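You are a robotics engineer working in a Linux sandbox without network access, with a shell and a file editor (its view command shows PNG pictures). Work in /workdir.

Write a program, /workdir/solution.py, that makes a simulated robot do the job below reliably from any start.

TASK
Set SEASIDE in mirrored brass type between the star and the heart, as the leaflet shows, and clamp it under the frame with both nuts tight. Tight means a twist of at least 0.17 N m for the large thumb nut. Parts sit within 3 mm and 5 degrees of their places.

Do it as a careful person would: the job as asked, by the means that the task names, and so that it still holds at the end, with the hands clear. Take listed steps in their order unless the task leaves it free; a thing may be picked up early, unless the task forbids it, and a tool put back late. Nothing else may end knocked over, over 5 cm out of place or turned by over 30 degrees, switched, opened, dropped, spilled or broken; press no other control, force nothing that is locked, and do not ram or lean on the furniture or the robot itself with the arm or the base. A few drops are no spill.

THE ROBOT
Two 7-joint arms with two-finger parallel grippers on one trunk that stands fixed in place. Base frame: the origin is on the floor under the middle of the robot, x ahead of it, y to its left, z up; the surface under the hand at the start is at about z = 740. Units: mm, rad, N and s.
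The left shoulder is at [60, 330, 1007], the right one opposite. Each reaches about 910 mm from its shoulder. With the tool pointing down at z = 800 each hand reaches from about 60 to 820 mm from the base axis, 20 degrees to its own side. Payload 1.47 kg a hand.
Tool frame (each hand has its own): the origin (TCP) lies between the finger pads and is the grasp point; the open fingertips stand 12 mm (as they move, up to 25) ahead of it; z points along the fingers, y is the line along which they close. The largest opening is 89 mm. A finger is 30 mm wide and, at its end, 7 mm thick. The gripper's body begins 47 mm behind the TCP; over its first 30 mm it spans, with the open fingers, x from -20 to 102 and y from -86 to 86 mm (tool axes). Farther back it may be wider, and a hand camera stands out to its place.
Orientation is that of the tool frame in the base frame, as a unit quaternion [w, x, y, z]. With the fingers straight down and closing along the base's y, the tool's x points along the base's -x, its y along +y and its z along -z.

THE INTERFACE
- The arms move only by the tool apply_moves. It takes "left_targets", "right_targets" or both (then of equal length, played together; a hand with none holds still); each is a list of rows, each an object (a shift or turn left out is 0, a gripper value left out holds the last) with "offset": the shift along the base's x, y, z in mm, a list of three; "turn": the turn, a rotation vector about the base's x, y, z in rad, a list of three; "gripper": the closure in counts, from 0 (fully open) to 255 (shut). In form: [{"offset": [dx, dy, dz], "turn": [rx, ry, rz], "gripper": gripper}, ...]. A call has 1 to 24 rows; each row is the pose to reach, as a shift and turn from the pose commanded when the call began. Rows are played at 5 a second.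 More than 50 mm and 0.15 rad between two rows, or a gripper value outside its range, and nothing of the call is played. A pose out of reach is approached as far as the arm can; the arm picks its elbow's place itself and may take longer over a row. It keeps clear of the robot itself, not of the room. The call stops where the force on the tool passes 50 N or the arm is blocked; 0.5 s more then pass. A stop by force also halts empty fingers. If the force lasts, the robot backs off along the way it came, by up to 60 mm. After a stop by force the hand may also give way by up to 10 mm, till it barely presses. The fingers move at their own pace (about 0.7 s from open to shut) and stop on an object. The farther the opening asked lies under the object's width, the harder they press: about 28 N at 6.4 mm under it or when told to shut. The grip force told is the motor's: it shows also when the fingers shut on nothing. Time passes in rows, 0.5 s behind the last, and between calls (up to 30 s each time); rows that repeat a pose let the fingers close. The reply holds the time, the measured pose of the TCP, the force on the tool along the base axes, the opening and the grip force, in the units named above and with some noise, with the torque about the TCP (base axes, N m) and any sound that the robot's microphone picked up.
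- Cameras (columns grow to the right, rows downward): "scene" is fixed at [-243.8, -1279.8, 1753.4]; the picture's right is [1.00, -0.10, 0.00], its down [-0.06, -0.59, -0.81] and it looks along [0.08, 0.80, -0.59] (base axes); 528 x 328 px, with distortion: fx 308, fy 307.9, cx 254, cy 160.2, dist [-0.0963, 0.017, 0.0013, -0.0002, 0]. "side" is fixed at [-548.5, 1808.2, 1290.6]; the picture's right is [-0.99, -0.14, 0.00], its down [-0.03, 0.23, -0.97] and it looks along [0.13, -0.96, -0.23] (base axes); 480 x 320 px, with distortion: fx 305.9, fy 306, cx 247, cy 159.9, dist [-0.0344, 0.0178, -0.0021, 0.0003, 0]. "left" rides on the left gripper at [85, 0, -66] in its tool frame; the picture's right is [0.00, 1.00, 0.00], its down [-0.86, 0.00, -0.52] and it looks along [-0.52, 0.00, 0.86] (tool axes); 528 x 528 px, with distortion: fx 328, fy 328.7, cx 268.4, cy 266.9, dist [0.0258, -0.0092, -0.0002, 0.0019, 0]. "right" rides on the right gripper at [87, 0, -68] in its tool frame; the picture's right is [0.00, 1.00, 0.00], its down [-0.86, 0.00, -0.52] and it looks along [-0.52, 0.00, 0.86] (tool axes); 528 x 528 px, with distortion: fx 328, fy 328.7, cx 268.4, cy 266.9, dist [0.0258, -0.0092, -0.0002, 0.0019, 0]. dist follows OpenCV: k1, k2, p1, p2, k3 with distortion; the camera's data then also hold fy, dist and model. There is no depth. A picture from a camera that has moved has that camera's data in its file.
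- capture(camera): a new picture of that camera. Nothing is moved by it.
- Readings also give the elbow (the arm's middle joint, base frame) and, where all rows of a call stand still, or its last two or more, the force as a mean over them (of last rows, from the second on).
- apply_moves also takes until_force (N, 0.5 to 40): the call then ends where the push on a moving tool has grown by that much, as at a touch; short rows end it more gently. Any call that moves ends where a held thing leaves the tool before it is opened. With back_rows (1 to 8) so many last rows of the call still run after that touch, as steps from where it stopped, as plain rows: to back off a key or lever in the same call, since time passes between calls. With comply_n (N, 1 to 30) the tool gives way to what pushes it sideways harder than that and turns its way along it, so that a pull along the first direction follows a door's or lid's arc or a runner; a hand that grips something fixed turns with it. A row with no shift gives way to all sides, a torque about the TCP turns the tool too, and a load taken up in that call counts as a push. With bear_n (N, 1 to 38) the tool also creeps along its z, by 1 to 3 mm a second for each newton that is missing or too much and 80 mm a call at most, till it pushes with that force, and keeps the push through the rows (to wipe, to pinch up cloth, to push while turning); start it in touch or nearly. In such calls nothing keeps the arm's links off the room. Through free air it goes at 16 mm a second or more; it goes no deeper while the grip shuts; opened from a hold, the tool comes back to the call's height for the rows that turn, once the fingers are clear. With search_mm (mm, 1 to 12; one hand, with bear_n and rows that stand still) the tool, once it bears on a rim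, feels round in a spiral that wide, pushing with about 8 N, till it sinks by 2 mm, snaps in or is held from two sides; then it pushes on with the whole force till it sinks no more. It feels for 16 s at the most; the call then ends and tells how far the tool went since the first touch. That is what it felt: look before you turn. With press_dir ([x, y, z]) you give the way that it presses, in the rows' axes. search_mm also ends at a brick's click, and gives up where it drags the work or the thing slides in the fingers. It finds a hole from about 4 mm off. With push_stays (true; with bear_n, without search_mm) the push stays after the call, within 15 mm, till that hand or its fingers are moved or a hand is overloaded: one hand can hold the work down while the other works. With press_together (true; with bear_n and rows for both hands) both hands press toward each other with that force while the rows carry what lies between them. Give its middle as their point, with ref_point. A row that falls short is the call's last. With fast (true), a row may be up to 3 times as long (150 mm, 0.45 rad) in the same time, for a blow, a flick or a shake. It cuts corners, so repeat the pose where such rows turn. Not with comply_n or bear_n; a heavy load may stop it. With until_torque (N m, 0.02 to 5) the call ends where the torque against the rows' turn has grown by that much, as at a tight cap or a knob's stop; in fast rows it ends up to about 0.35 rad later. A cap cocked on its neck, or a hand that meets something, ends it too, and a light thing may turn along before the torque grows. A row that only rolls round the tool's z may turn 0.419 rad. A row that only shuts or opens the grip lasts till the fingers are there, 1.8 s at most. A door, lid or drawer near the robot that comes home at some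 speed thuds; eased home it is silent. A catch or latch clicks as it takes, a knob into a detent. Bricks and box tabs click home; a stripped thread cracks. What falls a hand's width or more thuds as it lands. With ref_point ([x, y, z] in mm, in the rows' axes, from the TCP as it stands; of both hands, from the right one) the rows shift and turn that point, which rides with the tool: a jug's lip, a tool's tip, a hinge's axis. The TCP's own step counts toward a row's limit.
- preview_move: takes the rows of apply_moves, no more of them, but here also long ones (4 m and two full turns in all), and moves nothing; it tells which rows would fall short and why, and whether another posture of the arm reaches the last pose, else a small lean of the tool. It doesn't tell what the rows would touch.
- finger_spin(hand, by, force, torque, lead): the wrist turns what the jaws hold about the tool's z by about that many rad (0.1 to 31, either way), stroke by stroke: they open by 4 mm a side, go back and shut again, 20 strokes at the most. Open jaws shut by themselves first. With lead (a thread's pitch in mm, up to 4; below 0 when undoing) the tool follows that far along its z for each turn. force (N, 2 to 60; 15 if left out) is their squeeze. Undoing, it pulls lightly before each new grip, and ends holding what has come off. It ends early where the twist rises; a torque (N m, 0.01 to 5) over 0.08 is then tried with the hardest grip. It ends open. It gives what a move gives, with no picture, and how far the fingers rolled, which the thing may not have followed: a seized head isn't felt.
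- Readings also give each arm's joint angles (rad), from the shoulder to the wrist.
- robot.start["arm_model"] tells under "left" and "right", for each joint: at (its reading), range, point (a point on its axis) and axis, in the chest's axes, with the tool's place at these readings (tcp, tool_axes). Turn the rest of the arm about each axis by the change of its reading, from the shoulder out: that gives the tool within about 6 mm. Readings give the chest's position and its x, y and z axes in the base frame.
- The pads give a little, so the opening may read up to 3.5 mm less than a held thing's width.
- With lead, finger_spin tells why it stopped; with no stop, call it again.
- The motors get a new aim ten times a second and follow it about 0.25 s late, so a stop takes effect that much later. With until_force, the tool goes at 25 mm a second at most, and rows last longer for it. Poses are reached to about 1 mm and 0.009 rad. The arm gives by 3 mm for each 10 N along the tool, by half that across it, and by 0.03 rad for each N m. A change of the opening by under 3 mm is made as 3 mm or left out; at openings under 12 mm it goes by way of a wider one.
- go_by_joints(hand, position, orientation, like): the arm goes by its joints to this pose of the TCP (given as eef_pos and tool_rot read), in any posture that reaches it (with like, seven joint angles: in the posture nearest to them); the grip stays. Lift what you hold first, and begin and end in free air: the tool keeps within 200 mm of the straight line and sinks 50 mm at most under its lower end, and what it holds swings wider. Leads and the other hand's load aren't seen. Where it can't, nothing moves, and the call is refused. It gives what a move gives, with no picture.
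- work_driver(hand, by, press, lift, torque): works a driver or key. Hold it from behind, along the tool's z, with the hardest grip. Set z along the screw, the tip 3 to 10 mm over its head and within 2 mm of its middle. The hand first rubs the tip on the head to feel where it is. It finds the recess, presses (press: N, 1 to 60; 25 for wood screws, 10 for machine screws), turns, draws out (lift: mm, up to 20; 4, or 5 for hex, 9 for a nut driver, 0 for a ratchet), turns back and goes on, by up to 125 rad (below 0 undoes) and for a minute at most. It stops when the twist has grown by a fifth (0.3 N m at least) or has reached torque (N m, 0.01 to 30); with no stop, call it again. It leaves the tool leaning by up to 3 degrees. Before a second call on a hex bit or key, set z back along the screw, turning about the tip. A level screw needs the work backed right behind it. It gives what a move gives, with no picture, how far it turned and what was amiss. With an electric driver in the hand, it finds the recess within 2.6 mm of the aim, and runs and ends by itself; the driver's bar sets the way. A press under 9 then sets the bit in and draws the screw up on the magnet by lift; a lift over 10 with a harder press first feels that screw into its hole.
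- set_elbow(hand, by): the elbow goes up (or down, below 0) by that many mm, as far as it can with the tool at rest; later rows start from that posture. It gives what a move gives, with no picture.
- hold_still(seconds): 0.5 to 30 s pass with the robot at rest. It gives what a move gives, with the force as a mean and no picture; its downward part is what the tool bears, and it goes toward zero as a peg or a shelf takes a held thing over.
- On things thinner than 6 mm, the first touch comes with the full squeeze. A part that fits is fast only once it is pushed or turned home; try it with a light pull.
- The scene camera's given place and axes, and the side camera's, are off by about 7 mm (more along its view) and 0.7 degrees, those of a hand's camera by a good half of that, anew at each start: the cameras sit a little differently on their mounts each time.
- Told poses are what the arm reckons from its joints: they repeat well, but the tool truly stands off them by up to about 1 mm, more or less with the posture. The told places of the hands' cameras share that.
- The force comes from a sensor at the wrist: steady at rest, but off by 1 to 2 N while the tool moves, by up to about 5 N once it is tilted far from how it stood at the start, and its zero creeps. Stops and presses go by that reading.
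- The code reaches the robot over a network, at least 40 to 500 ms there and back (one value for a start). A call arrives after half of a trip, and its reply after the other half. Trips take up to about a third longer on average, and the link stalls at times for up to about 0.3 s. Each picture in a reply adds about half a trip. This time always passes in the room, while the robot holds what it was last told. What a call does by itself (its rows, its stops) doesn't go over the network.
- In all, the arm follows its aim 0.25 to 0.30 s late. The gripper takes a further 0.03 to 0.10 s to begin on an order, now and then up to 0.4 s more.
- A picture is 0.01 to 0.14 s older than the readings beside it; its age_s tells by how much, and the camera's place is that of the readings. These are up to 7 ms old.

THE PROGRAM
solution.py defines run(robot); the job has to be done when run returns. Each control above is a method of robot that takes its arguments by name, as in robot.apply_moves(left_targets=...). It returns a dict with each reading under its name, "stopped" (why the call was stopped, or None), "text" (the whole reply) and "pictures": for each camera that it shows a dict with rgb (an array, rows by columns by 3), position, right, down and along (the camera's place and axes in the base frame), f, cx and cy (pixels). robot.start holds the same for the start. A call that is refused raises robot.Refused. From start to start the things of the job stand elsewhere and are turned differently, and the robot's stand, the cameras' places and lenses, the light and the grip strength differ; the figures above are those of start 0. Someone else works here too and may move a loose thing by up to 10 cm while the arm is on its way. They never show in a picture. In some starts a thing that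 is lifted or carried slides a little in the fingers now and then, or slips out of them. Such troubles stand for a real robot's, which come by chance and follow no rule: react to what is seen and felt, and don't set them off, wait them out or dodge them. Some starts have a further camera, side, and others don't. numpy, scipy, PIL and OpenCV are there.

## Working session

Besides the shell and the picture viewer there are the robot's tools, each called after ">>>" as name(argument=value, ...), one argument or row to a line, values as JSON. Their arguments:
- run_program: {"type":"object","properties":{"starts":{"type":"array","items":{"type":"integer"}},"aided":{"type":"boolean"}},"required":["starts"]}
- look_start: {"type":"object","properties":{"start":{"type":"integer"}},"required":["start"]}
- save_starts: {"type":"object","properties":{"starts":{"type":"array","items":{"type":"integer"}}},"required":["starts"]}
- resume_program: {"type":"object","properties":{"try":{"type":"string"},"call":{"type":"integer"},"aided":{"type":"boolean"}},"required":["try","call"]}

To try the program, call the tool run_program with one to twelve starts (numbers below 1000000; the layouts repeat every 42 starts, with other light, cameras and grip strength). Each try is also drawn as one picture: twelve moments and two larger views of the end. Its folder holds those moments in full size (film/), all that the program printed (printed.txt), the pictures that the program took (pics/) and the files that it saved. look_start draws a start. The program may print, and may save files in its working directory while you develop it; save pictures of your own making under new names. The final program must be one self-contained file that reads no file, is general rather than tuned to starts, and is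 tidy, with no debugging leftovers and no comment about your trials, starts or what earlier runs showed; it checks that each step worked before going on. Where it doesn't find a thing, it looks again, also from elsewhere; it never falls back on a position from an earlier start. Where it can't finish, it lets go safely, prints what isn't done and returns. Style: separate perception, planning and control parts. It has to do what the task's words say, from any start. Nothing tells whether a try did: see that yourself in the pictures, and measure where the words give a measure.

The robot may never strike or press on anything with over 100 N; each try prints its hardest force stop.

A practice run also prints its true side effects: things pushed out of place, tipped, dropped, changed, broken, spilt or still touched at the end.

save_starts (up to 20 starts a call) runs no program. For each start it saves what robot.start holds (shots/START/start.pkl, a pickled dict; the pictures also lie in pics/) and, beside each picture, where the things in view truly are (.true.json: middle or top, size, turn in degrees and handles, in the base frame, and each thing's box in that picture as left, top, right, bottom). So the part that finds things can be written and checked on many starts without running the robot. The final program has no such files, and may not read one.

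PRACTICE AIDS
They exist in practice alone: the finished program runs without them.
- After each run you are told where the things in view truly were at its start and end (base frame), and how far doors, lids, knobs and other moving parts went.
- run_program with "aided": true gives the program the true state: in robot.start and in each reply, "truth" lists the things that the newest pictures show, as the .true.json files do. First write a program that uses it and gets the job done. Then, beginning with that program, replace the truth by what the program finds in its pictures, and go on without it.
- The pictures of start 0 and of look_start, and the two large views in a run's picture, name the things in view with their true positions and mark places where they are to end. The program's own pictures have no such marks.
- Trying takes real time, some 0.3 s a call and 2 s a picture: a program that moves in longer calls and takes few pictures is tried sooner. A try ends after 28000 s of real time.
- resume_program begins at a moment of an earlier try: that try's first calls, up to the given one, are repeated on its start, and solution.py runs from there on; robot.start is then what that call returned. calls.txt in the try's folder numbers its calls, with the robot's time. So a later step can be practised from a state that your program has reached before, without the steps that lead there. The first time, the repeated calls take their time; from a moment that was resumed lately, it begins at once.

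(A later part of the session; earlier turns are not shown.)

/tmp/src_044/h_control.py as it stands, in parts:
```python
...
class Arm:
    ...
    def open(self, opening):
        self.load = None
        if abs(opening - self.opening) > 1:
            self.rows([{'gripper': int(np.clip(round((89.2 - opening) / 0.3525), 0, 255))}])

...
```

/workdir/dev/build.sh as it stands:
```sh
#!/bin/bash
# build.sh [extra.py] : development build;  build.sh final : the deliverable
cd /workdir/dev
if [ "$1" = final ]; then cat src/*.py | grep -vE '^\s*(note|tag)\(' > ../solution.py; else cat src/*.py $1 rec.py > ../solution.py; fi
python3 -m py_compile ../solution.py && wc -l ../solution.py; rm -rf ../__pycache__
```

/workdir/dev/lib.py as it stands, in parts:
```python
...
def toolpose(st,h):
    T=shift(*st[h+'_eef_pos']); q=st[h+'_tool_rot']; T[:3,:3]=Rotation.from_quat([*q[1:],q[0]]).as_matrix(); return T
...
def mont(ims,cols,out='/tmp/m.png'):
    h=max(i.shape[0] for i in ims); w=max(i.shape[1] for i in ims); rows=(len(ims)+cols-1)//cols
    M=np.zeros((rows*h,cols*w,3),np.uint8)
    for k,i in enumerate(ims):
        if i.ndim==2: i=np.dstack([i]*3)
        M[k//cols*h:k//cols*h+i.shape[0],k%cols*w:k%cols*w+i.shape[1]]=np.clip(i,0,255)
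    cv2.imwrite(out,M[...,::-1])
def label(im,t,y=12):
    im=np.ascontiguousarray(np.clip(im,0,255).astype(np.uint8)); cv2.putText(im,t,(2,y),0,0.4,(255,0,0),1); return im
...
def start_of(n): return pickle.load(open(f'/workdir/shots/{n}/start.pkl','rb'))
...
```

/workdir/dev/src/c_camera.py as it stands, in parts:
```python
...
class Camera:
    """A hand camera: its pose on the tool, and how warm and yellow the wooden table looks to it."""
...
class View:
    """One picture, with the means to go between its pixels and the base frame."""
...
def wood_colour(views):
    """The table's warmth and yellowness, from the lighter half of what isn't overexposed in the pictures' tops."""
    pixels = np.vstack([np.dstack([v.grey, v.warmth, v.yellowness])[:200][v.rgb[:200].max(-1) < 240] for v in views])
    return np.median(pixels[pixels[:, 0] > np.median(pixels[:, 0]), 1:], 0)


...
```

```bash
cd /workdir/dev; sed -n 290,560p src/i_job.py
```

```text
                arm.travel(holder @ shift(0, -distance, 160) @ attitude(pi / 2, -0.2))
                if shows_label(arm.look(), holder):
                    bench.holder = holder
                    return
        raise Setback('the FRONT label is not to be seen')

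    # ---- The types ----

    def plan_type(self, place):
        arm, bench = self.left, self.bench
        types = self.known_types(ROW[place])
        spots = [free_spot(bench, arm) @ turn(z=k * pi / 2) for k in range(4)]
        return (best_grip([grip for t in types for grip in setting_grips(t)], arm, bench, [pocket(bench.holder, place)])
                or best_grip([grip for t in types for grip in fetching_grips(t)], arm, bench, spots))

    def pick_type(self, place):
        """Lifts a type for this place, after fetching it nearer if need be.  Gives the hold."""
        arm, bench = self.left, self.bench
        for _ in range(3):
            grip = self.approach(arm, lambda: self.plan_type(place), bench.note_types,
                                 lambda grip: grip.viewpoint(TYPE_HEIGHT, arm.camera))
            hold = self.lift(arm, grip)
            if bench.on_holder(grip.goal):
                return hold
            arm.put_down(grip.goal @ hold)
            bench.types.append(Type(ROW[place], grip.goal, 1.0))
        raise Setback('the type cannot be gripped in the right way')

    def type_sits(self, place):
        sits = place in self.read_row(self.look_at_row(self.left, place), place + 1)
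        self.bench.filled = place + sits
        return sits

    def set_type(self, place):
        arm, bench = self.left, self.bench
        if self.retrying:
            self.go_over_row(arm, place)
            if self.type_sits(place):
                return
            self.tidy_up(arm)
        hold = self.pick_type(place)
        view = self.look_at_row(arm, place - 0.5, at_height(pocket(bench.holder, place), CARRY_Z) @ hold)
        tag('inhand', ROW[place], hold)
        if place - 1 not in {-1, *self.read_row(view, place)}:
            self.holder_astray = True
            raise Setback('the row is not where it was')
        if not arm.insert(pocket(bench.holder, place) @ hold, slack=4.2, play=0.6):
            raise Setback('the type does not go into its pocket')
        arm.open(30)
        arm.rise(SAFE_Z)
        if not self.type_sits(place):
            raise Setback('the type does not sit in its pocket')

    # ---- The frame ----

    def plan_frame(self):
        seat = self.bench.holder @ shift(z=FRAME_SEAT_Z)
        return best_grip(frame_grips(self.known_frame()), self.right, self.bench, [seat, seat @ turn(z=pi)])

    @staticmethod
    def frame_hold(view, hold, lengthwise=False):
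        """The tool's pose in the held frame's frame, as this view shows it."""
        frame, share, _ = fit_held_frame(view, view.tool @ inv(hold))
        tag('inframe', hold)
        note('held frame', inv(view.tool @ inv(hold)) @ frame, share, ends_seen(_))
        if share < 0.6:
            raise Setback('the frame has turned in the fingers')
        return inv(fit_lengthwise(view, frame) if lengthwise else frame) @ view.tool

    def draw_frame_off(self):
        """Slides a frame that has fallen against the holder out onto the table."""
        arm, bench = self.right, self.bench
        first, last = hooking_way(bench.holder, bench.frame, arm.kinematics)
        arm.focus, bench.frame = last, None
        self.make_room_for(arm)
        arm.travel(at_height(first, SAFE_Z))
        arm.open(HOOK_OPENING)
        arm.lower(first[2, 3], force=3, slow=25)
        arm.rub(last, force=6)
        arm.rise(SAFE_Z)

    def lay_frame(self):
        arm, bench = self.right, self.bench
        if self.plan_frame() is None and bench.by_holder(bench.frame):
            self.draw_frame_off()

        def renew(view):
            seen = find_frame(view)
            if seen is None or tilt_of(bench.frame) < radians(3) or apart(seen, bench.frame) > 35:
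                bench.frame = seen

        grip = self.approach(arm, self.plan_frame, renew, lambda grip: at_height(grip.tool, 990))
        bench.frame = None
        hold = self.lift(arm, grip)
        if tilt_of(grip.part):
            arm.move(level(*grip.part[:2, 3], CARRY_Z + 5, yaw_of(grip.part)) @ hold, angle_step=0.05)
        hold = self.frame_hold(arm.look(), hold, lengthwise=True)
        on_holder = inv(bench.holder) @ grip.goal
        for _ in range(3):
            for z in (CARRY_Z, TABLE_Z + STUD_Z + 4):
                arm.move(at_height(bench.holder @ on_holder, z) @ hold, step=25)
                view = arm.look()
                hold = self.frame_hold(view, hold)
                self.read_row(view)
                note('off', inv(bench.holder @ on_holder) @ view.tool @ inv(hold))
            seat = bench.holder @ on_holder
            if arm.insert(seat @ hold, slack=11, play=1.2, force=4, slow=26):
                arm.open(grip.opening)
                view = arm.look()
                tag('seat', seat)
                if frame_sits(view, seat):
                    bench.framed = True
                    arm.rise(SAFE_Z)
                    return
                arm.shut_on(grip.width)
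                arm.load = grip
            arm.rise(CARRY_Z + hold[2, 3])
            hold = self.frame_hold(arm.look(), hold)
        raise Setback('the frame does not go down over the types')

    # ---- The nuts ----

    def nut_seat(self, end):
        return level(*placed(self.bench.holder, (end * STUD_X, 0, NUT_SEAT_Z)), -pi / 2)

    def plan_nut(self, end):
        return best_grip([grip for nut in self.known_nuts() for grip in nut_grips(nut)],
                         self.right, self.bench, [self.nut_seat(end)])

    def look_at_stud(self, end):
        """Looks down on this end of the row, from which the stud's place follows.  Tells whether it has a nut."""
        view = self.look_at_row(self.right, (len(ROW) - 1) / 2 + 4.65 * end)
        self.read_row(view)
        tag('stud', self.nut_seat(end))
        has_nut = shows_nut(view, self.nut_seat(end) @ shift(z=3))
        (self.bench.screwed.add if has_nut else self.bench.screwed.discard)(end)
        return has_nut

    def go_over_stud(self, end):
        arm = self.right
        self.make_room_for(arm)
        arm.travel(at_height(self.nut_seat(end) @ NUT_HOLD, SAFE_Z))
        arm.open(NUT_OPENING)
        return self.look_at_stud(end)

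    def put_nut(self, end):
        arm, bench = self.right, self.bench
        if self.retrying:
            if self.go_over_stud(end):
                return
            self.tidy_up(arm)
        grip = self.approach(arm, lambda: self.plan_nut(end), bench.note_nuts,
                             lambda grip: grip.viewpoint(NUT_HEIGHT, arm.camera))
        hold = self.lift(arm, grip)
        over_stud = self.nut_seat(end) @ shift(z=NUT_HEIGHT + THREAD_TURNS * THREAD_PITCH + 4) @ hold
        arm.rise(over_stud[2, 3])
        arm.move(over_stud)
        self.look_at_stud(end)
        thread = self.nut_seat(end) @ shift(z=THREAD_TURNS * THREAD_PITCH)
        if not arm.insert(thread @ hold, slack=4.5, play=0.7, force=7, slow=14):
            raise Setback('the nut does not go on its stud')
        arm.open(NUT_OPENING)
        arm.rise(SAFE_Z)
        if not self.look_at_stud(end):
            raise Setback('the nut does not stay on its stud')

    def make_tight(self, z):
        """Turns a snug nut as far as the slipping fingers take it.  Tells whether it then resists as a tight one."""
        arm = self.right
        for _ in range(FINISHING_STROKES):
            arm.roll_to(-1.5, z)
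            arm.stroke(1.8, 0.05)
        return arm.stroke(0.9, 0.05, until_torque=TIGHT_TORQUE)

    def tighten(self, end):
        """Runs a nut down stroke by stroke and makes it tight."""
        arm = self.right
        if not self.go_over_stud(end):
            self.put_nut(end)
        seat = self.nut_seat(end)
        z = (seat @ NUT_HOLD)[2, 3]
        sink = STROKE_ANGLE / (2 * pi) * THREAD_PITCH
        arm.move(at_height(seat @ NUT_HOLD, SAFE_Z))
        if arm.lower(z + sink, force=5) > 2.5:
            raise Setback('the fingers met something on the way down')
        for _ in range(round(1.7 * THREAD_TURNS * THREAD_PITCH / sink)):
            arm.roll_to(-STROKE_ANGLE / 2, z + sink)
            if arm.stroke(STROKE_ANGLE, 0.4, sink, until_torque=SNUG_TORQUE) and self.make_tight(z):
                note('tight', _)
                break
        else:
            raise Setback('the nut does not get tight')
        view = arm.look()
        rise = nut_rise(view, level(*view.tool[:2, 3], seat[2, 3]))
        note('seated', rise)
        arm.rise(SAFE_Z)
        if rise > 2.5:
            raise Setback('the nut is stuck above the frame')

    def check_work(self):
        arm, bench = self.right, self.bench
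        away = 0 if bench.holder[0, 1] > 0 else pi
        arm.travel(bench.holder @ turn(z=away) @ shift(0, 0, 210) @ attitude(-pi / 2))
        arm.open(OPEN)
        view = arm.look()
        if len(self.read_row(view)) < len(ROW):
            raise Setback('not every type is seen in its place')
        if not all(shows_nut(view, self.nut_seat(end)) for end in (-1, 1)):
            raise Setback('not both nuts are seen on their studs')

    def withdraw(self):
        for arm in self.arms:
            self.park(arm)

    # ---- Running the steps ----

    def attempt(self, words, step, *arguments):
        for count in range(1, ATTEMPTS + 1):
            tag('snapshot', self)
            self.retrying = count > 1
            try:
                self.let_go()
                if self.holder_astray:
                    self.place_holder()
                    self.find_front()
                    self.holder_astray = False
                return getattr(self, step)(*arguments)
            except SETBACKS as setback:
                note('SETBACK', step, arguments, setback, '' if type(setback) is Setback else 'Error: ' + _tb.format_exc())
                if count == ATTEMPTS:
                    raise
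                print(f'Trying again to {words}, because {setback}.')

    def work(self):
        while self.steps:
            self.attempt(*self.steps[0])
            self.steps.pop(0)
        note('finished')

    def give_up(self):
        """Puts down what the hands hold and takes them away."""
        self.holder_astray = False
        with suppress(*SETBACKS):
            self.attempt(*self.steps[-1])


def run(robot):
    job = Job(robot)
    try:
        job.work()
        print('SEASIDE is set and clamped.')
    except SETBACKS as setback:
        job.give_up()
        print(f'Stopped, because {setback}.')
        print('Not done:', '; '.join(step[0] for step in job.steps))
```

```bash
cd /workdir/dev; cat > /tmp/b.py <<'EOF'
from lib import *
rows=[]
for n in range(400,560):
    if not os.path.exists(f'/workdir/shots/{n}/start.pkl'): continue
    st=start_of(n)
    for h in ('left','right'):
        p=st['pictures'][h]; T=toolpose(st,h); C=Camera(p,T); v=View(p,C,T,st[h+'_gripper_width'])
        w,y=wood_colour([v])
        top=v.rgb[:200]
        clip=(top.max(-1)>=250).mean()
        br=np.median(v.grey[:300])
        g=v.grey
        noise=np.median(np.abs(g-cv2.blur(g,(3,3)))[:200])
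        # sharpness: the steepest steps against the contrast
        gx=np.hypot(cv2.Sobel(g,cv2.CV_32F,1,0),cv2.Sobel(g,cv2.CV_32F,0,1))/8
        rng=cv2.dilate(g,np.ones((9,9)))-cv2.erode(g,np.ones((9,9)))
        m=rng>80
        sharp=np.percentile((cv2.dilate(gx,np.ones((9,9)))/np.maximum(rng,1))[m],50) if m.sum()>50 else np.nan
        rows.append((n,h=='right',w,y,clip,br,noise,sharp,p['f']))
R=np.array(rows,float); pickle.dump(R,open('/tmp/ext.pkl','wb'))
names=['n','right','warm','yellow','clip','bright','noise','sharp','f']
for k in range(2,9):
    o=np.argsort(R[:,k]); print(names[k],'pct',np.nanpercentile(R[:,k],[0,5,50,95,100]).round(3).tolist())
    print('  low ',[(int(R[i,0]),'LR'[int(R[i,1])],round(R[i,k],3)) for i in o[:6]])
    print('  high',[(int(R[i,0]),'LR'[int(R[i,1])],round(R[i,k],3)) for i in o[::-1][:6]])
EOF
./py /tmp/b.py 2>&1 | sed 's/np.float64//g'
```

```text
warm pct [0.008, 0.06, 0.098, 0.133, 0.179]
  low  [(548, 'R', (0.008)), (434, 'L', (0.04)), (479, 'L', (0.041)), (499, 'L', (0.045)), (481, 'R', (0.046)), (400, 'L', (0.052))]
  high [(541, 'R', (0.179)), (540, 'R', (0.172)), (548, 'L', (0.16)), (539, 'R', (0.159)), (553, 'R', (0.157)), (425, 'L', (0.156))]
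yellow pct [0.0, 0.04, 0.059, 0.076, 0.097]
  low  [(548, 'R', (0.0)), (479, 'L', (0.028)), (499, 'L', (0.028)), (434, 'L', (0.03)), (458, 'L', (0.033)), (481, 'R', (0.033))]
  high [(548, 'L', (0.097)), (553, 'R', (0.085)), (541, 'R', (0.085)), (420, 'R', (0.083)), (418, 'R', (0.08)), (457, 'R', (0.08))]
clip pct [0.0, 0.0, 0.0, 0.205, 0.73]
  low  [(412, 'L', (0.0)), (412, 'R', (0.0)), (413, 'L', (0.0)), (413, 'R', (0.0)), (414, 'L', (0.0)), (414, 'R', (0.0))]
  high [(548, 'R', (0.73)), (540, 'R', (0.611)), (477, 'R', (0.591)), (553, 'R', (0.581)), (556, 'L', (0.56)), (541, 'R', (0.511))]
bright pct [92.667, 130.283, 167.167, 193.35, 227.333]
  low  [(444, 'L', (92.667)), (499, 'L', (95.667)), (433, 'L', (96.0)), (449, 'L', (96.667)), (496, 'L', (98.333)), (509, 'L', (98.667))]
  high [(477, 'R', (227.333)), (548, 'R', (215.0)), (407, 'R', (208.0)), (454, 'R', (204.333)), (447, 'R', (203.333)), (400, 'R', (203.0))]
noise pct [0.333, 0.37, 0.63, 1.148, 1.37]
  low  [(539, 'L', (0.333)), (556, 'R', (0.333)), (411, 'R', (0.333)), (473, 'L', (0.333)), (492, 'L', (0.333)), (512, 'R', (0.333))]
  high [(519, 'L', (1.37)), (513, 'L', (1.259)), (516, 'L', (1.259)), (546, 'R', (1.222)), (508, 'L', (1.222)), (428, 'L', (1.222))]
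sharp pct [0.316, 0.353, 0.438, 0.479, 0.487]
  low  [(425, 'L', (0.316)), (441, 'L', (0.319)), (429, 'R', (0.323)), (449, 'L', (0.327)), (460, 'L', (0.334)), (548, 'L', (0.337))]
  high [(459, 'L', (0.487)), (517, 'L', (0.487)), (462, 'L', (0.486)), (447, 'L', (0.486)), (469, 'L', (0.485)), (432, 'L', (0.484))]
f pct [328.0, 328.0, 328.0, 328.0, 328.0]
  low  [(400, 'L', (328.0)), (400, 'R', (328.0)), (401, 'L', (328.0)), (401, 'R', (328.0)), (402, 'L', (328.0)), (402, 'R', (328.0))]
  high [(559, 'R', (328.0)), (559, 'L', (328.0)), (558, 'R', (328.0)), (558, 'L', (328.0)), (557, 'R', (328.0)), (557, 'L', (328.0))]
```

```bash
cd /workdir/dev; cat > /tmp/b.py <<'EOF'
from lib import *
ims=[]
for n,h in [(548,'right'),(548,'left'),(540,'right'),(477,'right'),(553,'right'),(556,'left'),(541,'right'),(434,'left'),(479,'left'),(499,'left'),(444,'left'),(425,'left'),(481,'right'),(519,'left'),(429,'right')]:
    ims.append(label(cv2.resize(start_of(n)['pictures'][h]['rgb'],(300,300),interpolation=cv2.INTER_AREA),f'{n} {h}'))
mont(ims,5)
EOF
./py /tmp/b.py
```

```text
(no output)
```

View /tmp/m.png

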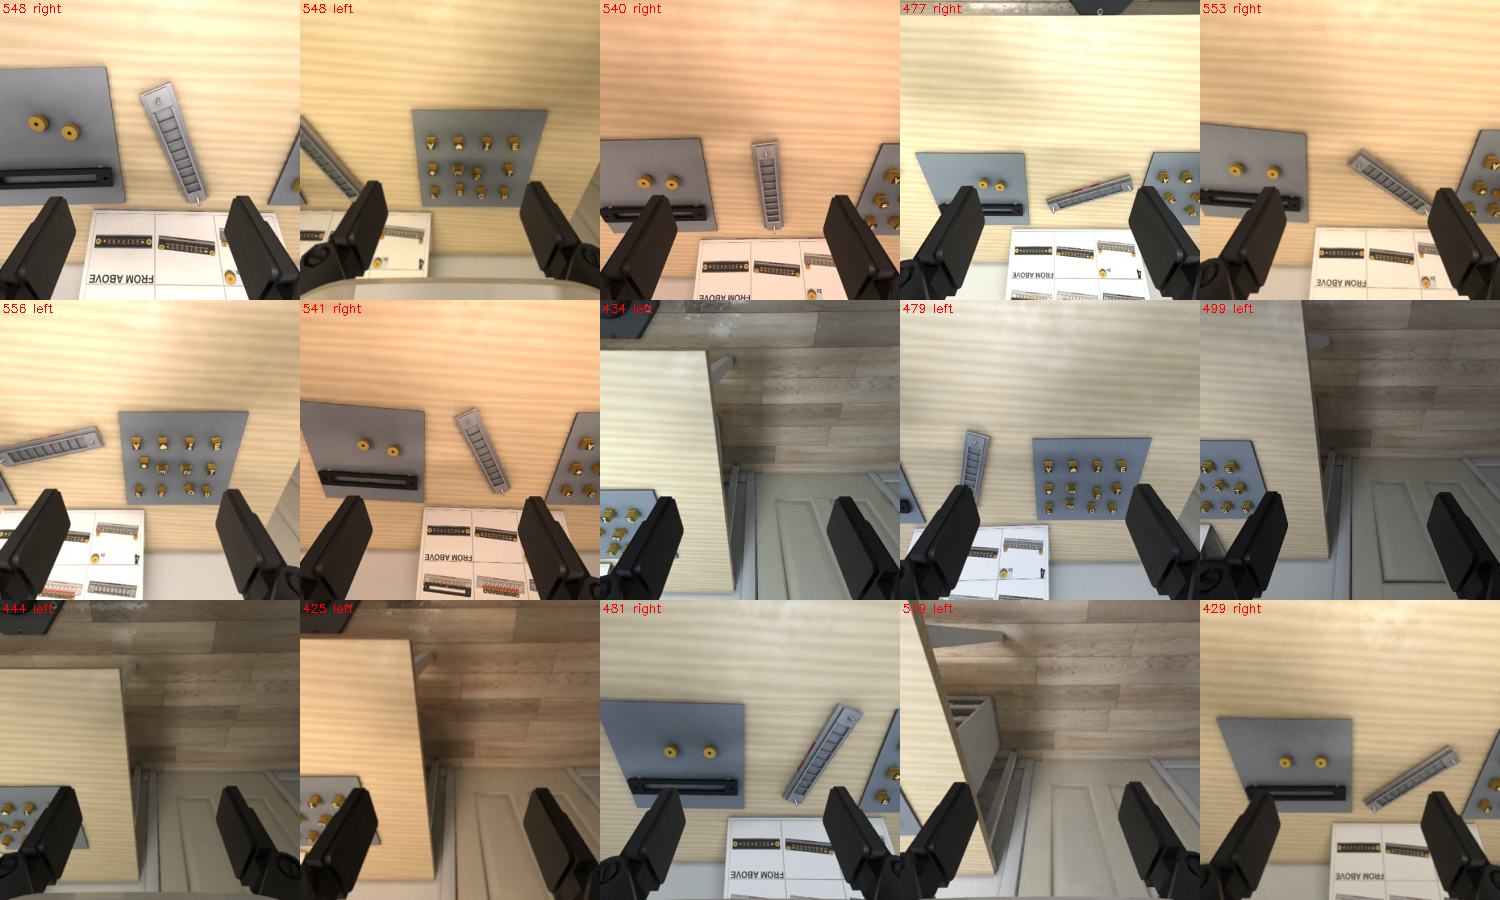

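```bash
cd /workdir/dev; ./build.sh
```

```text
2041 ../solution.py
```

>>> run_program(
  starts=[548,540,477,553,556,541,479,481,425,449,519,499],
  aided=true,
)

```text
start 548: the program ran to its end; ended at 752 s after 418 calls; force stops 0; side effects: none; picture: runs/058_start548/film.png
truly, at the start (base frame, mm): type holder middle [611.0, -126.0, 760.0], turned 22.0 degrees; star type middle [612.0, 118.0, 760.0], turned -90.0 degrees; letter s type middle [674.0, 184.0, 760.0], turned -79.0 degrees; letter e type middle [540.0, 298.0, 760.0], turned -82.0 degrees; letter a type middle [540.0, 118.0, 760.0], turned -90.0 degrees; letter s type middle [623.0, 224.0, 760.0], turned -108.0 degrees; letter i type middle [540.0, 238.0, 760.0], turned -96.0 degrees; letter d type middle [684.0, 238.0, 760.0], turned 90.0 degrees; letter e type middle [612.0, 178.0, 760.0], turned -180.0 degrees; heart type middle [540.0, 178.0, 760.0], turned -85.0 degrees; clamp frame middle [662.0, -381.0, 759.0], turned -89.0 degrees; large thumb nut middle [560.0, -313.0, 758.0], turned -89.0 degrees; large thumb nut middle [544.0, -361.0, 758.0], turned 9.0 degrees; clamp board middle [607.0, -382.0, 748.0], turned -89.0 degrees; type board middle [610.0, 220.0, 744.0], turned -90.0 degrees; letter t type middle [612.0, 298.0, 760.0], turned 85.0 degrees
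truly, at the end (base frame, mm): type holder middle [401.0, -6.0, 760.0], turned 90.0 degrees; star type middle [402.0, 78.0, 766.0], turned 89.0 degrees; letter s type middle [401.0, -6.0, 766.0], turned -91.0 degrees; letter e type middle [402.0, 36.0, 766.0], turned 89.0 degrees; letter a type middle [402.0, 15.0, 766.0], turned 89.0 degrees; letter s type middle [402.0, 58.0, 766.0], turned -91.0 degrees; letter i type middle [401.0, -27.0, 766.0], turned -91.0 degrees; letter d type middle [401.0, -48.0, 766.0], turned 89.0 degrees; letter e type middle [401.0, -69.0, 766.0], turned 90.0 degrees; heart type middle [401.0, -90.0, 766.0], turned 90.0 degrees; clamp frame middle [402.0, -6.0, 763.0], turned -90.0 degrees; large thumb nut middle [402.0, 106.0, 777.0], turned -117.0 degrees; large thumb nut middle [400.0, -118.0, 777.0], turned -17.0 degrees; eyelet tin middle [515.0, -625.0, 755.0], turned -84.0 degrees; red tape gun middle [399.0, -728.0, 769.0], turned 0.0 degrees; clamp board middle [607.0, -382.0, 748.0], turned -89.0 degrees
SEASIDE is set and clamped.

start 540: the program ran to its end; ended at 1056 s after 550 calls; force stops 0; side effects: none; picture: runs/058_start540/film.png
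truly, at the start (base frame, mm): type holder middle [639.0, -133.0, 760.0], turned 7.0 degrees; star type middle [662.0, 118.0, 760.0], turned -90.0 degrees; letter s type middle [734.0, 178.0, 760.0], turned 90.0 degrees; letter e type middle [606.0, 301.0, 760.0], turned 159.0 degrees; letter a type middle [590.0, 118.0, 760.0], turned -90.0 degrees; letter s type middle [662.0, 238.0, 760.0], turned 0.0 degrees; letter i type middle [590.0, 238.0, 760.0], turned -96.0 degrees; letter d type middle [730.0, 227.0, 760.0], turned -143.0 degrees; letter e type middle [662.0, 178.0, 760.0], turned -180.0 degrees; heart type middle [605.0, 167.0, 760.0], turned 9.0 degrees; clamp frame middle [706.0, -411.0, 759.0], turned -89.0 degrees; large thumb nut middle [604.0, -343.0, 758.0], turned -89.0 degrees; large thumb nut middle [601.0, -400.0, 758.0], turned -119.0 degrees; type board middle [660.0, 220.0, 744.0], turned -90.0 degrees; letter t type middle [662.0, 298.0, 760.0], turned 85.0 degrees; clamp board middle [651.0, -412.0, 748.0], turned -89.0 degrees
truly, at the end (base frame, mm): type holder middle [401.0, -5.0, 760.0], turned 90.0 degrees; star type middle [401.0, 78.0, 766.0], turned 90.0 degrees; letter s type middle [400.0, -5.0, 766.0], turned 90.0 degrees; letter e type middle [401.0, -68.0, 766.0], turned 90.0 degrees; letter a type middle [401.0, 16.0, 766.0], turned 90.0 degrees; letter s type middle [401.0, 58.0, 766.0], turned -90.0 degrees; letter i type middle [401.0, -26.0, 766.0], turned -90.0 degrees; letter d type middle [401.0, -47.0, 766.0], turned 90.0 degrees; letter e type middle [401.0, 37.0, 766.0], turned 90.0 degrees; heart type middle [400.0, -90.0, 766.0], turned 90.0 degrees; clamp frame middle [401.0, -6.0, 763.0], turned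 -90.0 degrees; large thumb nut middle [400.0, -117.0, 777.0], turned -116.0 degrees; eyelet tin middle [565.0, -625.0, 755.0], turned -84.0 degrees; red tape gun middle [449.0, -727.0, 769.0], turned 0.0 degrees; clamp board middle [651.0, -412.0, 748.0], turned -89.0 degrees; letter t type middle [662.0, 298.0, 760.0], turned 85.0 degrees
Trying again to set type 5 (S), because the left hand missed its grip.
Trying again to set type 6 (A), because a part slipped out of the left hand.
Trying again to put on the first nut, because a part slipped out of the right hand.
SEASIDE is set and clamped.

start 477: the program ran to its end; ended at 915 s after 456 calls; force stops 0; side effects: none; picture: runs/058_start477/film.png
truly, at the start (base frame, mm): type holder middle [713.0, -123.0, 760.0], turned -68.0 degrees; star type middle [712.0, 68.0, 760.0], turned -90.0 degrees; letter s type middle [777.0, 116.0, 760.0], turned -12.0 degrees; letter e type middle [640.0, 248.0, 760.0], turned -82.0 degrees; letter a type middle [640.0, 68.0, 760.0], turned -90.0 degrees; letter s type middle [712.0, 188.0, 760.0], turned 0.0 degrees; letter i type middle [640.0, 188.0, 760.0], turned -96.0 degrees; letter d type middle [768.0, 189.0, 760.0], turned -125.0 degrees; letter e type middle [715.0, 110.0, 760.0], turned -42.0 degrees; heart type middle [640.0, 128.0, 760.0], turned -85.0 degrees; clamp frame middle [768.0, -445.0, 759.0], turned -90.0 degrees; large thumb nut middle [668.0, -374.0, 758.0], turned -90.0 degrees; large thumb nut middle [659.0, -419.0, 758.0], turned -5.0 degrees; letter t type middle [712.0, 248.0, 760.0], turned 85.0 degrees; type board middle [710.0, 170.0, 744.0], turned -90.0 degrees
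truly, at the end (base frame, mm): type holder middle [401.0, -6.0, 760.0], turned -91.0 degrees; star type middle [400.0, -90.0, 766.0], turned -91.0 degrees; letter s type middle [400.0, -69.0, 766.0], turned 89.0 degrees; letter e type middle [402.0, 57.0, 766.0], turned -91.0 degrees; letter a type middle [401.0, -27.0, 766.0], turned -91.0 degrees; letter s type middle [401.0, -6.0, 766.0], turned 89.0 degrees; letter i type middle [402.0, 15.0, 766.0], turned 89.0 degrees; letter d type middle [402.0, 36.0, 766.0], turned -91.0 degrees; letter e type middle [400.0, -48.0, 766.0], turned -91.0 degrees; heart type middle [403.0, 78.0, 766.0], turned -91.0 degrees; clamp frame middle [402.0, -5.0, 763.0], turned -91.0 degrees; large thumb nut middle [403.0, 106.0, 777.0], turned -32.0 degrees; eyelet tin middle [615.0, -675.0, 755.0], turned -84.0 degrees; red tape gun middle [499.0, -777.0, 769.0], turned 0.0 degrees; clamp board middle [713.0, -444.0, 748.0], turned -90.0 degrees
Trying again to set type 4 (I), because the left hand missed its grip.
SEASIDE is set and clamped.

start 553: the program ran to its end; ended at 704 s after 425 calls; force stops 0; side effects: none; picture: runs/058_start553/film.png
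truly, at the start (base frame, mm): type holder middle [664.0, -27.0, 760.0], turned 50.0 degrees; star type middle [662.0, 168.0, 760.0], turned -90.0 degrees; letter s type middle [734.0, 228.0, 760.0], turned 90.0 degrees; letter e type middle [590.0, 348.0, 760.0], turned -82.0 degrees; letter a type middle [590.0, 168.0, 760.0], turned -90.0 degrees; letter s type middle [662.0, 288.0, 760.0], turned 0.0 degrees; letter i type middle [590.0, 288.0, 760.0], turned -96.0 degrees; letter d type middle [734.0, 288.0, 760.0], turned 90.0 degrees; letter e type middle [681.0, 224.0, 760.0], turned -176.0 degrees; heart type middle [602.0, 243.0, 760.0], turned 39.0 degrees; clamp frame middle [708.0, -384.0, 759.0], turned -96.0 degrees; large thumb nut middle [616.0, -304.0, 758.0], turned -96.0 degrees; large thumb nut middle [608.0, -383.0, 758.0], turned -96.0 degrees; type board middle [660.0, 270.0, 744.0], turned -90.0 degrees; letter t type middle [662.0, 348.0, 760.0], turned 85.0 degrees; clamp board middle [654.0, -378.0, 748.0], turned -96.0 degrees
truly, at the end (base frame, mm): type holder middle [398.0, -4.0, 760.0], turned 89.0 degrees; star type middle [399.0, 81.0, 766.0], turned 89.0 degrees; letter s type middle [399.0, -4.0, 766.0], turned 89.0 degrees; letter e type middle [399.0, 38.0, 766.0], turned 89.0 degrees; letter a type middle [399.0, 17.0, 766.0], turned 89.0 degrees; letter s type middle [399.0, 59.0, 766.0], turned 89.0 degrees; letter i type middle [398.0, -25.0, 766.0], turned -91.0 degrees; letter d type middle [398.0, -46.0, 766.0], turned 90.0 degrees; letter e type middle [398.0, -67.0, 766.0], turned 90.0 degrees; heart type middle [398.0, -88.0, 766.0], turned 89.0 degrees; clamp frame middle [398.0, -4.0, 763.0], turned -91.0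 degrees; red tape gun middle [449.0, -678.0, 769.0], turned 0.0 degrees; eyelet tin middle [565.0, -575.0, 755.0], turned -84.0 degrees; clamp board middle [654.0, -378.0, 748.0], turned -96.0 degrees; letter t type middle [662.0, 348.0, 760.0], turned 85.0 degrees; brown carton left bottom flap middle [338.0, -850.0, 750.0], turned to 0.0 degrees (shut 90.0, open 0.0)
truly, parts that move: brown carton left top flap turns from 90 (shut) to 0 (open) degrees: 0 at the start, 0 to 0 on the way, 0 at the end; brown carton left bottom flap turns from 90 (shut) to 0 (open) degrees: 0 at the start, 0 to 0 on the way, 0 at the end
SEASIDE is set and clamped.

start 556: the program ran to its end; ended at 699 s after 412 calls; force stops 0; side effects: none; picture: runs/058_start556/film.png
truly, at the start (base frame, mm): type holder middle [557.0, -39.0, 760.0], turned -77.0 degrees; star type middle [593.0, 184.0, 760.0], turned 85.0 degrees; letter s type middle [684.0, 228.0, 760.0], turned 90.0 degrees; letter e type middle [540.0, 348.0, 760.0], turned -82.0 degrees; letter a type middle [540.0, 168.0, 760.0], turned -90.0 degrees; letter s type middle [612.0, 288.0, 760.0], turned 0.0 degrees; letter i type middle [540.0, 288.0, 760.0], turned -96.0 degrees; letter d type middle [677.0, 304.0, 760.0], turned 135.0 degrees; letter e type middle [612.0, 228.0, 760.0], turned 180.0 degrees; heart type middle [540.0, 228.0, 760.0], turned -85.0 degrees; clamp frame middle [665.0, -330.0, 759.0], turned -90.0 degrees; large thumb nut middle [547.0, -257.0, 758.0], turned -53.0 degrees; large thumb nut middle [565.0, -340.0, 758.0], turned -90.0 degrees; clamp board middle [610.0, -330.0, 748.0], turned -90.0 degrees; type board middle [610.0, 270.0, 744.0], turned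 -90.0 degrees; letter t type middle [612.0, 348.0, 760.0], turned 85.0 degrees
truly, at the end (base frame, mm): type holder middle [401.0, -5.0, 760.0], turned -90.0 degrees; star type middle [401.0, -89.0, 766.0], turned -90.0 degrees; letter s type middle [402.0, -4.0, 766.0], turned 90.0 degrees; letter e type middle [402.0, 58.0, 766.0], turned -90.0 degrees; letter a type middle [401.0, -26.0, 766.0], turned -91.0 degrees; letter s type middle [401.0, -67.0, 766.0], turned 90.0 degrees; letter i type middle [402.0, 16.0, 766.0], turned -90.0 degrees; letter d type middle [402.0, 37.0, 766.0], turned -91.0 degrees; letter e type middle [401.0, -47.0, 766.0], turned -90.0 degrees; heart type middle [402.0, 79.0, 766.0], turned -91.0 degrees; clamp frame middle [402.0, -5.0, 763.0], turned -91.0 degrees; large thumb nut middle [401.0, -117.0, 777.0], turned -81.0 degrees; large thumb nut middle [402.0, 107.0, 777.0], turned -117.0 degrees; eyelet tin middle [515.0, -575.0, 755.0], turned -84.0 degrees; red tape gun middle [399.0, -678.0, 769.0], turned 0.0 degrees; letter t type middle [612.0, 348.0, 760.0], turned 85.0 degrees
SEASIDE is set and clamped.

start 541: the program ran to its end; ended at 751 s after 433 calls; force stops 0; side effects: none; picture: runs/058_start541/film.png
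truly, at the start (base frame, mm): type holder middle [581.0, -108.0, 760.0], turned -153.0 degrees; star type middle [612.0, 118.0, 760.0], turned -90.0 degrees; letter s type middle [684.0, 178.0, 760.0], turned 90.0 degrees; letter e type middle [540.0, 298.0, 760.0], turned -82.0 degrees; letter a type middle [540.0, 118.0, 760.0], turned -90.0 degrees; letter s type middle [602.0, 248.0, 760.0], turned 113.0 degrees; letter i type middle [540.0, 238.0, 760.0], turned -96.0 degrees; letter d type middle [684.0, 238.0, 760.0], turned 90.0 degrees; letter e type middle [612.0, 178.0, 760.0], turned -180.0 degrees; heart type middle [540.0, 178.0, 760.0], turned -85.0 degrees; clamp frame middle [652.0, -408.0, 759.0], turned -94.0 degrees; large thumb nut middle [558.0, -330.0, 758.0], turned -94.0 degrees; large thumb nut middle [542.0, -395.0, 758.0], turned -37.0 degrees; letter t type middle [612.0, 298.0, 760.0], turned 85.0 degrees; type board middle [610.0, 220.0, 744.0], turned -90.0 degrees; letter r type middle [684.0, 298.0, 760.0], turned -90.0 degrees
truly, at the end (base frame, mm): type holder middle [399.0, -8.0, 760.0], turned -90.0 degrees; star type middle [399.0, -92.0, 766.0], turned -90.0 degrees; letter s type middle [399.0, -8.0, 766.0], turned 90.0 degrees; letter e type middle [400.0, 55.0, 766.0], turned -91.0 degrees; letter s type middle [399.0, -71.0, 766.0], turned 90.0 degrees; letter i type middle [399.0, 13.0, 766.0], turned -90.0 degrees; letter d type middle [399.0, 34.0, 766.0], turned -90.0 degrees; letter e type middle [399.0, -49.0, 766.0], turned -90.0 degrees; heart type middle [400.0, 76.0, 766.0], turned -90.0 degrees; clamp frame middle [399.0, -8.0, 763.0], turned -90.0 degrees; large thumb nut middle [399.0, -120.0,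 777.0], turned -125.0 degrees; eyelet tin middle [515.0, -625.0, 755.0], turned -84.0 degrees; red tape gun middle [399.0, -728.0, 769.0], turned 0.0 degrees; clamp board middle [597.0, -404.0, 748.0], turned -94.0 degrees; letter t type middle [612.0, 298.0, 760.0], turned 85.0 degrees; type board middle [610.0, 220.0, 744.0], turned -90.0 degrees
Trying again to set type 6 (A), because a part slipped out of the left hand.
SEASIDE is set and clamped.

start 479: the program ran to its end; ended at 891 s after 505 calls; force stops 0; side effects: none; picture: runs/058_start479/film.png
truly, at the start (base frame, mm): type holder middle [623.0, 19.0, 760.0], turned 161.0 degrees; star type middle [662.0, 218.0, 760.0], turned -90.0 degrees; letter s type middle [715.0, 276.0, 760.0], turned -4.0 degrees; letter e type middle [590.0, 398.0, 760.0], turned -82.0 degrees; letter a type middle [590.0, 218.0, 760.0], turned -90.0 degrees; letter s type middle [678.0, 348.0, 760.0], turned -99.0 degrees; letter i type middle [590.0, 338.0, 760.0], turned -96.0 degrees; letter d type middle [734.0, 338.0, 760.0], turned 90.0 degrees; letter e type middle [662.0, 278.0, 760.0], turned -180.0 degrees; heart type middle [590.0, 278.0, 760.0], turned -85.0 degrees; clamp frame middle [717.0, -301.0, 759.0], turned -93.0 degrees; large thumb nut middle [621.0, -227.0, 758.0], turned -93.0 degrees; large thumb nut middle [617.0, -307.0, 758.0], turned -93.0 degrees; type board middle [660.0, 320.0, 744.0], turned -90.0 degrees; letter t type middle [662.0, 398.0, 760.0], turned 85.0 degrees
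truly, at the end (base frame, mm): type holder middle [399.0, 3.0, 760.0], turned 92.0 degrees; star type middle [397.0, 87.0, 766.0], turned 92.0 degrees; letter s type middle [397.0, 66.0, 766.0], turned -88.0 degrees; letter e type middle [401.0, -60.0, 766.0], turned 92.0 degrees; letter a type middle [399.0, 24.0, 766.0], turned 92.0 degrees; letter s type middle [399.0, 3.0, 766.0], turned -88.0 degrees; letter i type middle [400.0, -18.0, 766.0], turned 92.0 degrees; letter d type middle [401.0, -39.0, 766.0], turned 92.0 degrees; letter e type middle [398.0, 45.0, 766.0], turned 92.0 degrees; heart type middle [402.0, -81.0, 766.0], turned 91.0 degrees; clamp frame middle [400.0, 2.0, 763.0], turned -88.0 degrees; large thumb nut middle [396.0, 115.0, 777.0], turned -120.0 degrees; red tape gun middle [449.0, -627.0, 769.0], turned 0.0 degrees; eyelet tin middle [565.0, -525.0, 755.0], turned -84.0 degrees; letter t type middle [662.0, 398.0, 760.0], turned 85.0 degrees; brown carton left bottom flap middle [338.0, -800.0, 750.0], turned to 0.0 degrees (shut 90.0, open 0.0)
truly, parts that move: brown carton left bottom flap turns from 90 (shut) to 0 (open) degrees: 0 at the start, 0 to 0 on the way, 0 at the end
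Trying again to set type 2 (E), because the left hand missed its grip.
Trying again to set type 4 (I), because the fingers met something on the way down.
Trying again to set type 4 (I), because the fingers met something on the way down.
Trying again to set type 4 (I), because the fingers met something on the way down.
SEASIDE is set and clamped.

start 481: the program ran to its end; ended at 821 s after 453 calls; force stops 0; side effects: none; picture: runs/058_start481/film.png
truly, at the start (base frame, mm): type holder middle [583.0, -2.0, 760.0], turned -20.0 degrees; star type middle [612.0, 168.0, 760.0], turned -90.0 degrees; letter s type middle [683.0, 246.0, 760.0], turned -150.0 degrees; letter e type middle [557.0, 337.0, 760.0], turned 33.0 degrees; letter a type middle [540.0, 168.0, 760.0], turned -90.0 degrees; letter s type middle [594.0, 268.0, 760.0], turned -52.0 degrees; letter i type middle [540.0, 288.0, 760.0], turned -96.0 degrees; letter d type middle [684.0, 288.0, 760.0], turned 90.0 degrees; letter e type middle [612.0, 228.0, 760.0], turned -180.0 degrees; heart type middle [540.0, 228.0, 760.0], turned -85.0 degrees; clamp frame middle [647.0, -305.0, 759.0], turned -92.0 degrees; large thumb nut middle [549.0, -232.0, 758.0], turned -92.0 degrees; large thumb nut middle [546.0, -312.0, 758.0], turned -92.0 degrees; letter t type middle [612.0, 348.0, 760.0], turned 85.0 degrees; type board middle [610.0, 270.0, 744.0], turned -90.0 degrees; letter r type middle [684.0, 348.0, 760.0], turned -90.0 degrees
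truly, at the end (base frame, mm): type holder middle [401.0, -8.0, 760.0], turned -90.0 degrees; star type middle [401.0, -92.0, 766.0], turned -90.0 degrees; letter s type middle [401.0, -71.0, 766.0], turned -90.0 degrees; letter e type middle [400.0, 55.0, 766.0], turned -90.0 degrees; letter a type middle [401.0, -29.0, 766.0], turned -90.0 degrees; letter s type middle [401.0, -8.0, 766.0], turned -90.0 degrees; letter i type middle [401.0, 13.0, 766.0], turned -90.0 degrees; letter d type middle [400.0, 34.0, 766.0], turned -90.0 degrees; letter e type middle [401.0, -50.0, 766.0], turned -90.0 degrees; heart type middle [400.0, 76.0, 766.0], turned -90.0 degrees; clamp frame middle [401.0, -8.0, 763.0], turned -90.0 degrees; large thumb nut middle [400.0, 104.0, 777.0], turned -116.0 degrees; eyelet tin middle [515.0, -575.0, 755.0], turned -84.0 degrees; red tape gun middle [399.0, -678.0, 769.0], turned 0.0 degrees; letter t type middle [612.0, 348.0, 760.0], turned 85.0 degrees; clamp board middle [592.0, -303.0, 748.0], turned -92.0 degrees
truly, parts that move: brown carton left wall turns from 90 (shut) to 0 (open) degrees: 2 at the start, 2 to 2 on the way, 2 at the end
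Trying again to set type 3 (D), because a part slipped out of the left hand.
Trying again to set type 5 (S), because the left hand missed its grip.
SEASIDE is set and clamped.

start 425: the program ran to its end; ended at 875 s after 515 calls; force stops 0; side effects: none; picture: runs/058_start425/film.png
truly, at the start (base frame, mm): type holder middle [605.0, -29.0, 760.0], turned -176.0 degrees; star type middle [662.0, 168.0, 760.0], turned -90.0 degrees; letter s type middle [734.0, 228.0, 760.0], turned 90.0 degrees; letter e type middle [590.0, 348.0, 760.0], turned -82.0 degrees; letter a type middle [571.0, 162.0, 760.0], turned 58.0 degrees; letter s type middle [662.0, 288.0, 760.0], turned 0.0 degrees; letter i type middle [590.0, 288.0, 760.0], turned -96.0 degrees; letter d type middle [734.0, 288.0, 760.0], turned 90.0 degrees; letter e type middle [657.0, 218.0, 760.0], turned -71.0 degrees; heart type middle [590.0, 228.0, 760.0], turned -85.0 degrees; clamp frame middle [722.0, -320.0, 759.0], turned -89.0 degrees; large thumb nut middle [622.0, -251.0, 758.0], turned -89.0 degrees; large thumb nut middle [602.0, -318.0, 758.0], turned -125.0 degrees; clamp board middle [667.0, -320.0, 748.0], turned -89.0 degrees; letter f type middle [734.0, 168.0, 760.0], turned -90.0 degrees
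truly, at the end (base frame, mm): type holder middle [399.0, -3.0, 760.0], turned -91.0 degrees; star type middle [399.0, -88.0, 766.0], turned -91.0 degrees; letter s type middle [399.0, -66.0, 766.0], turned 89.0 degrees; letter e type middle [400.0, 60.0, 766.0], turned -91.0 degrees; letter a type middle [399.0, -24.0, 766.0], turned -91.0 degrees; letter s type middle [400.0, -3.0, 766.0], turned 89.0 degrees; letter i type middle [400.0, 18.0, 766.0], turned -91.0 degrees; letter d type middle [400.0, 39.0, 766.0], turned -91.0 degrees; letter e type middle [399.0, -45.0, 766.0], turned -91.0 degrees; heart type middle [401.0, 81.0, 766.0], turned -91.0 degrees; clamp frame middle [400.0, -4.0, 763.0], turned -91.0 degrees; large thumb nut middle [398.0, -115.0, 777.0], turned -112.0 degrees; large thumb nut middle [401.0, 109.0, 777.0], turned -149.0 degrees; red tape gun middle [449.0, -677.0, 769.0], turned 0.0 degrees; eyelet tin middle [565.0, -575.0, 755.0], turned -84.0 degrees; letter t type middle [662.0, 348.0, 760.0], turned 85.0 degrees
Trying again to set type 4 (I), because a part slipped out of the left hand.
Trying again to set type 5 (S), because the left hand missed its grip.
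SEASIDE is set and clamped.

start 449: the program ran to its end; ended at 831 s after 497 calls; force stops 0; side effects: none; picture: runs/058_start449/film.png
truly, at the start (base frame, mm): type holder middle [696.0, -12.0, 760.0], turned -134.0 degrees; star type middle [712.0, 168.0, 760.0], turned -90.0 degrees; letter s type middle [784.0, 228.0, 760.0], turned 90.0 degrees; letter e type middle [640.0, 348.0, 760.0], turned -82.0 degrees; letter a type middle [640.0, 168.0, 760.0], turned -90.0 degrees; letter s type middle [712.0, 288.0, 760.0], turned 0.0 degrees; letter i type middle [640.0, 288.0, 760.0], turned -96.0 degrees; letter d type middle [784.0, 288.0, 760.0], turned 90.0 degrees; letter e type middle [712.0, 228.0, 760.0], turned 180.0 degrees; heart type middle [640.0, 228.0, 760.0], turned -85.0 degrees; clamp frame middle [758.0, -345.0, 759.0], turned -95.0 degrees; large thumb nut middle [658.0, -276.0, 758.0], turned -33.0 degrees; large thumb nut middle [669.0, -320.0, 758.0], turned 175.0 degrees; clamp board middle [703.0, -340.0, 748.0], turned -95.0 degrees
truly, at the end (base frame, mm): type holder middle [401.0, -7.0, 760.0], turned -91.0 degrees; star type middle [401.0, -91.0, 766.0], turned -90.0 degrees; letter s type middle [401.0, -70.0, 766.0], turned 90.0 degrees; letter e type middle [402.0, 56.0, 766.0], turned -90.0 degrees; letter a type middle [401.0, -27.0, 766.0], turned -91.0 degrees; letter s type middle [402.0, -7.0, 766.0], turned 89.0 degrees; letter i type middle [402.0, 15.0, 766.0], turned -91.0 degrees; letter d type middle [402.0, 36.0, 766.0], turned -91.0 degrees; letter e type middle [401.0, -49.0, 766.0], turned -91.0 degrees; heart type middle [402.0, 77.0, 766.0], turned -91.0 degrees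; clamp frame middle [402.0, -7.0, 763.0], turned -91.0 degrees; red tape gun middle [499.0, -678.0, 769.0], turned 0.0 degrees; eyelet tin middle [615.0, -575.0, 755.0], turned -84.0 degrees; brown carton left bottom flap middle [388.0, -850.0, 750.0], turned to 0.0 degrees (shut 90.0, open 0.0)
truly, parts that move: brown carton left bottom flap turns from 90 (shut) to 0 (open) degrees: 0 at the start, 0 to 0 on the way, 0 at the end
Trying again to set type 5 (S), because a part slipped out of the left hand.
Trying again to set type 9 (star), because a part slipped out of the left hand.
SEASIDE is set and clamped.

start 519: the program ran to its end; ended at 1078 s after 524 calls; force stops 0; side effects: none; picture: runs/058_start519/film.png
truly, at the start (base frame, mm): type holder middle [713.0, -123.0, 760.0], turned -68.0 degrees; star type middle [712.0, 68.0, 760.0], turned -90.0 degrees; letter s type middle [777.0, 116.0, 760.0], turned -12.0 degrees; letter e type middle [640.0, 248.0, 760.0], turned -82.0 degrees; letter a type middle [640.0, 68.0, 760.0], turned -90.0 degrees; letter s type middle [712.0, 188.0, 760.0], turned 0.0 degrees; letter i type middle [640.0, 188.0, 760.0], turned -96.0 degrees; letter d type middle [768.0, 189.0, 760.0], turned -125.0 degrees; letter e type middle [715.0, 110.0, 760.0], turned -42.0 degrees; heart type middle [640.0, 128.0, 760.0], turned -85.0 degrees; clamp frame middle [768.0, -445.0, 759.0], turned -90.0 degrees; large thumb nut middle [659.0, -419.0, 758.0], turned -5.0 degrees
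truly, at the end (base frame, mm): type holder middle [402.0, -9.0, 760.0], turned -91.0 degrees; star type middle [400.0, -93.0, 766.0], turned -91.0 degrees; letter s type middle [400.0, -72.0, 766.0], turned -91.0 degrees; letter e type middle [402.0, 54.0, 766.0], turned -91.0 degrees; letter a type middle [402.0, -30.0, 766.0], turned -91.0 degrees; letter s type middle [402.0, -9.0, 766.0], turned 89.0 degrees; letter i type middle [402.0, 12.0, 766.0], turned -91.0 degrees; letter d type middle [403.0, 33.0, 766.0], turned -91.0 degrees; letter e type middle [401.0, -51.0, 766.0], turned -91.0 degrees; heart type middle [403.0, 75.0, 766.0], turned -91.0 degrees; clamp frame middle [402.0, -8.0, 763.0], turned -91.0 degrees; eyelet tin middle [615.0, -675.0, 755.0], turned -84.0 degrees; red tape gun middle [499.0, -777.0, 769.0], turned 0.0 degrees; clamp board middle [713.0, -444.0, 748.0], turned -90.0 degrees
Trying again to set type 8 (S), because a part slipped out of the left hand.
Trying again to put on the first nut, because a part slipped out of the right hand.
SEASIDE is set and clamped.

start 499: the program ran to its end; ended at 720 s after 426 calls; force stops 0; side effects: none; picture: runs/058_start499/film.png
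truly, at the start (base frame, mm): type holder middle [581.0, -108.0, 760.0], turned -153.0 degrees; star type middle [612.0, 118.0, 760.0], turned -90.0 degrees; letter s type middle [684.0, 178.0, 760.0], turned 90.0 degrees; letter e type middle [540.0, 298.0, 760.0], turned -82.0 degrees; letter a type middle [540.0, 118.0, 760.0], turned -90.0 degrees; letter s type middle [602.0, 248.0, 760.0], turned 113.0 degrees; letter i type middle [540.0, 238.0, 760.0], turned -96.0 degrees; letter d type middle [684.0, 238.0, 760.0], turned 90.0 degrees; letter e type middle [612.0, 178.0, 760.0], turned -180.0 degrees; heart type middle [540.0, 178.0, 760.0], turned -85.0 degrees; clamp frame middle [652.0, -408.0, 759.0], turned -94.0 degrees; large thumb nut middle [558.0, -330.0, 758.0], turned -94.0 degrees; large thumb nut middle [542.0, -395.0, 758.0], turned -37.0 degrees; clamp board middle [597.0, -404.0, 748.0], turned -94.0 degrees; letter f type middle [684.0, 118.0, 760.0], turned -90.0 degrees
truly, at the end (base frame, mm): type holder middle [401.0, -5.0, 760.0], turned -90.0 degrees; star type middle [401.0, -90.0, 766.0], turned -90.0 degrees; letter s type middle [401.0, -5.0, 766.0], turned 90.0 degrees; letter e type middle [402.0, 58.0, 766.0], turned -90.0 degrees; letter a type middle [401.0, -26.0, 766.0], turned -90.0 degrees; letter s type middle [401.0, -68.0, 766.0], turned 90.0 degrees; letter i type middle [401.0, 16.0, 766.0], turned -90.0 degrees; letter d type middle [401.0, 37.0, 766.0], turned -90.0 degrees; letter e type middle [401.0, -47.0, 766.0], turned -90.0 degrees; heart type middle [402.0, 79.0, 766.0], turned -90.0 degrees; clamp frame middle [402.0, -6.0, 763.0], turned -90.0 degrees; large thumb nut middle [401.0, -117.0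, 777.0], turned -122.0 degrees; large thumb nut middle [401.0, 107.0, 777.0], turned -63.0 degrees; eyelet tin middle [515.0, -625.0, 755.0], turned -84.0 degrees; red tape gun middle [399.0, -728.0, 769.0], turned 0.0 degrees; clamp board middle [597.0, -404.0, 748.0], turned -94.0 degrees
SEASIDE is set and clamped.
```

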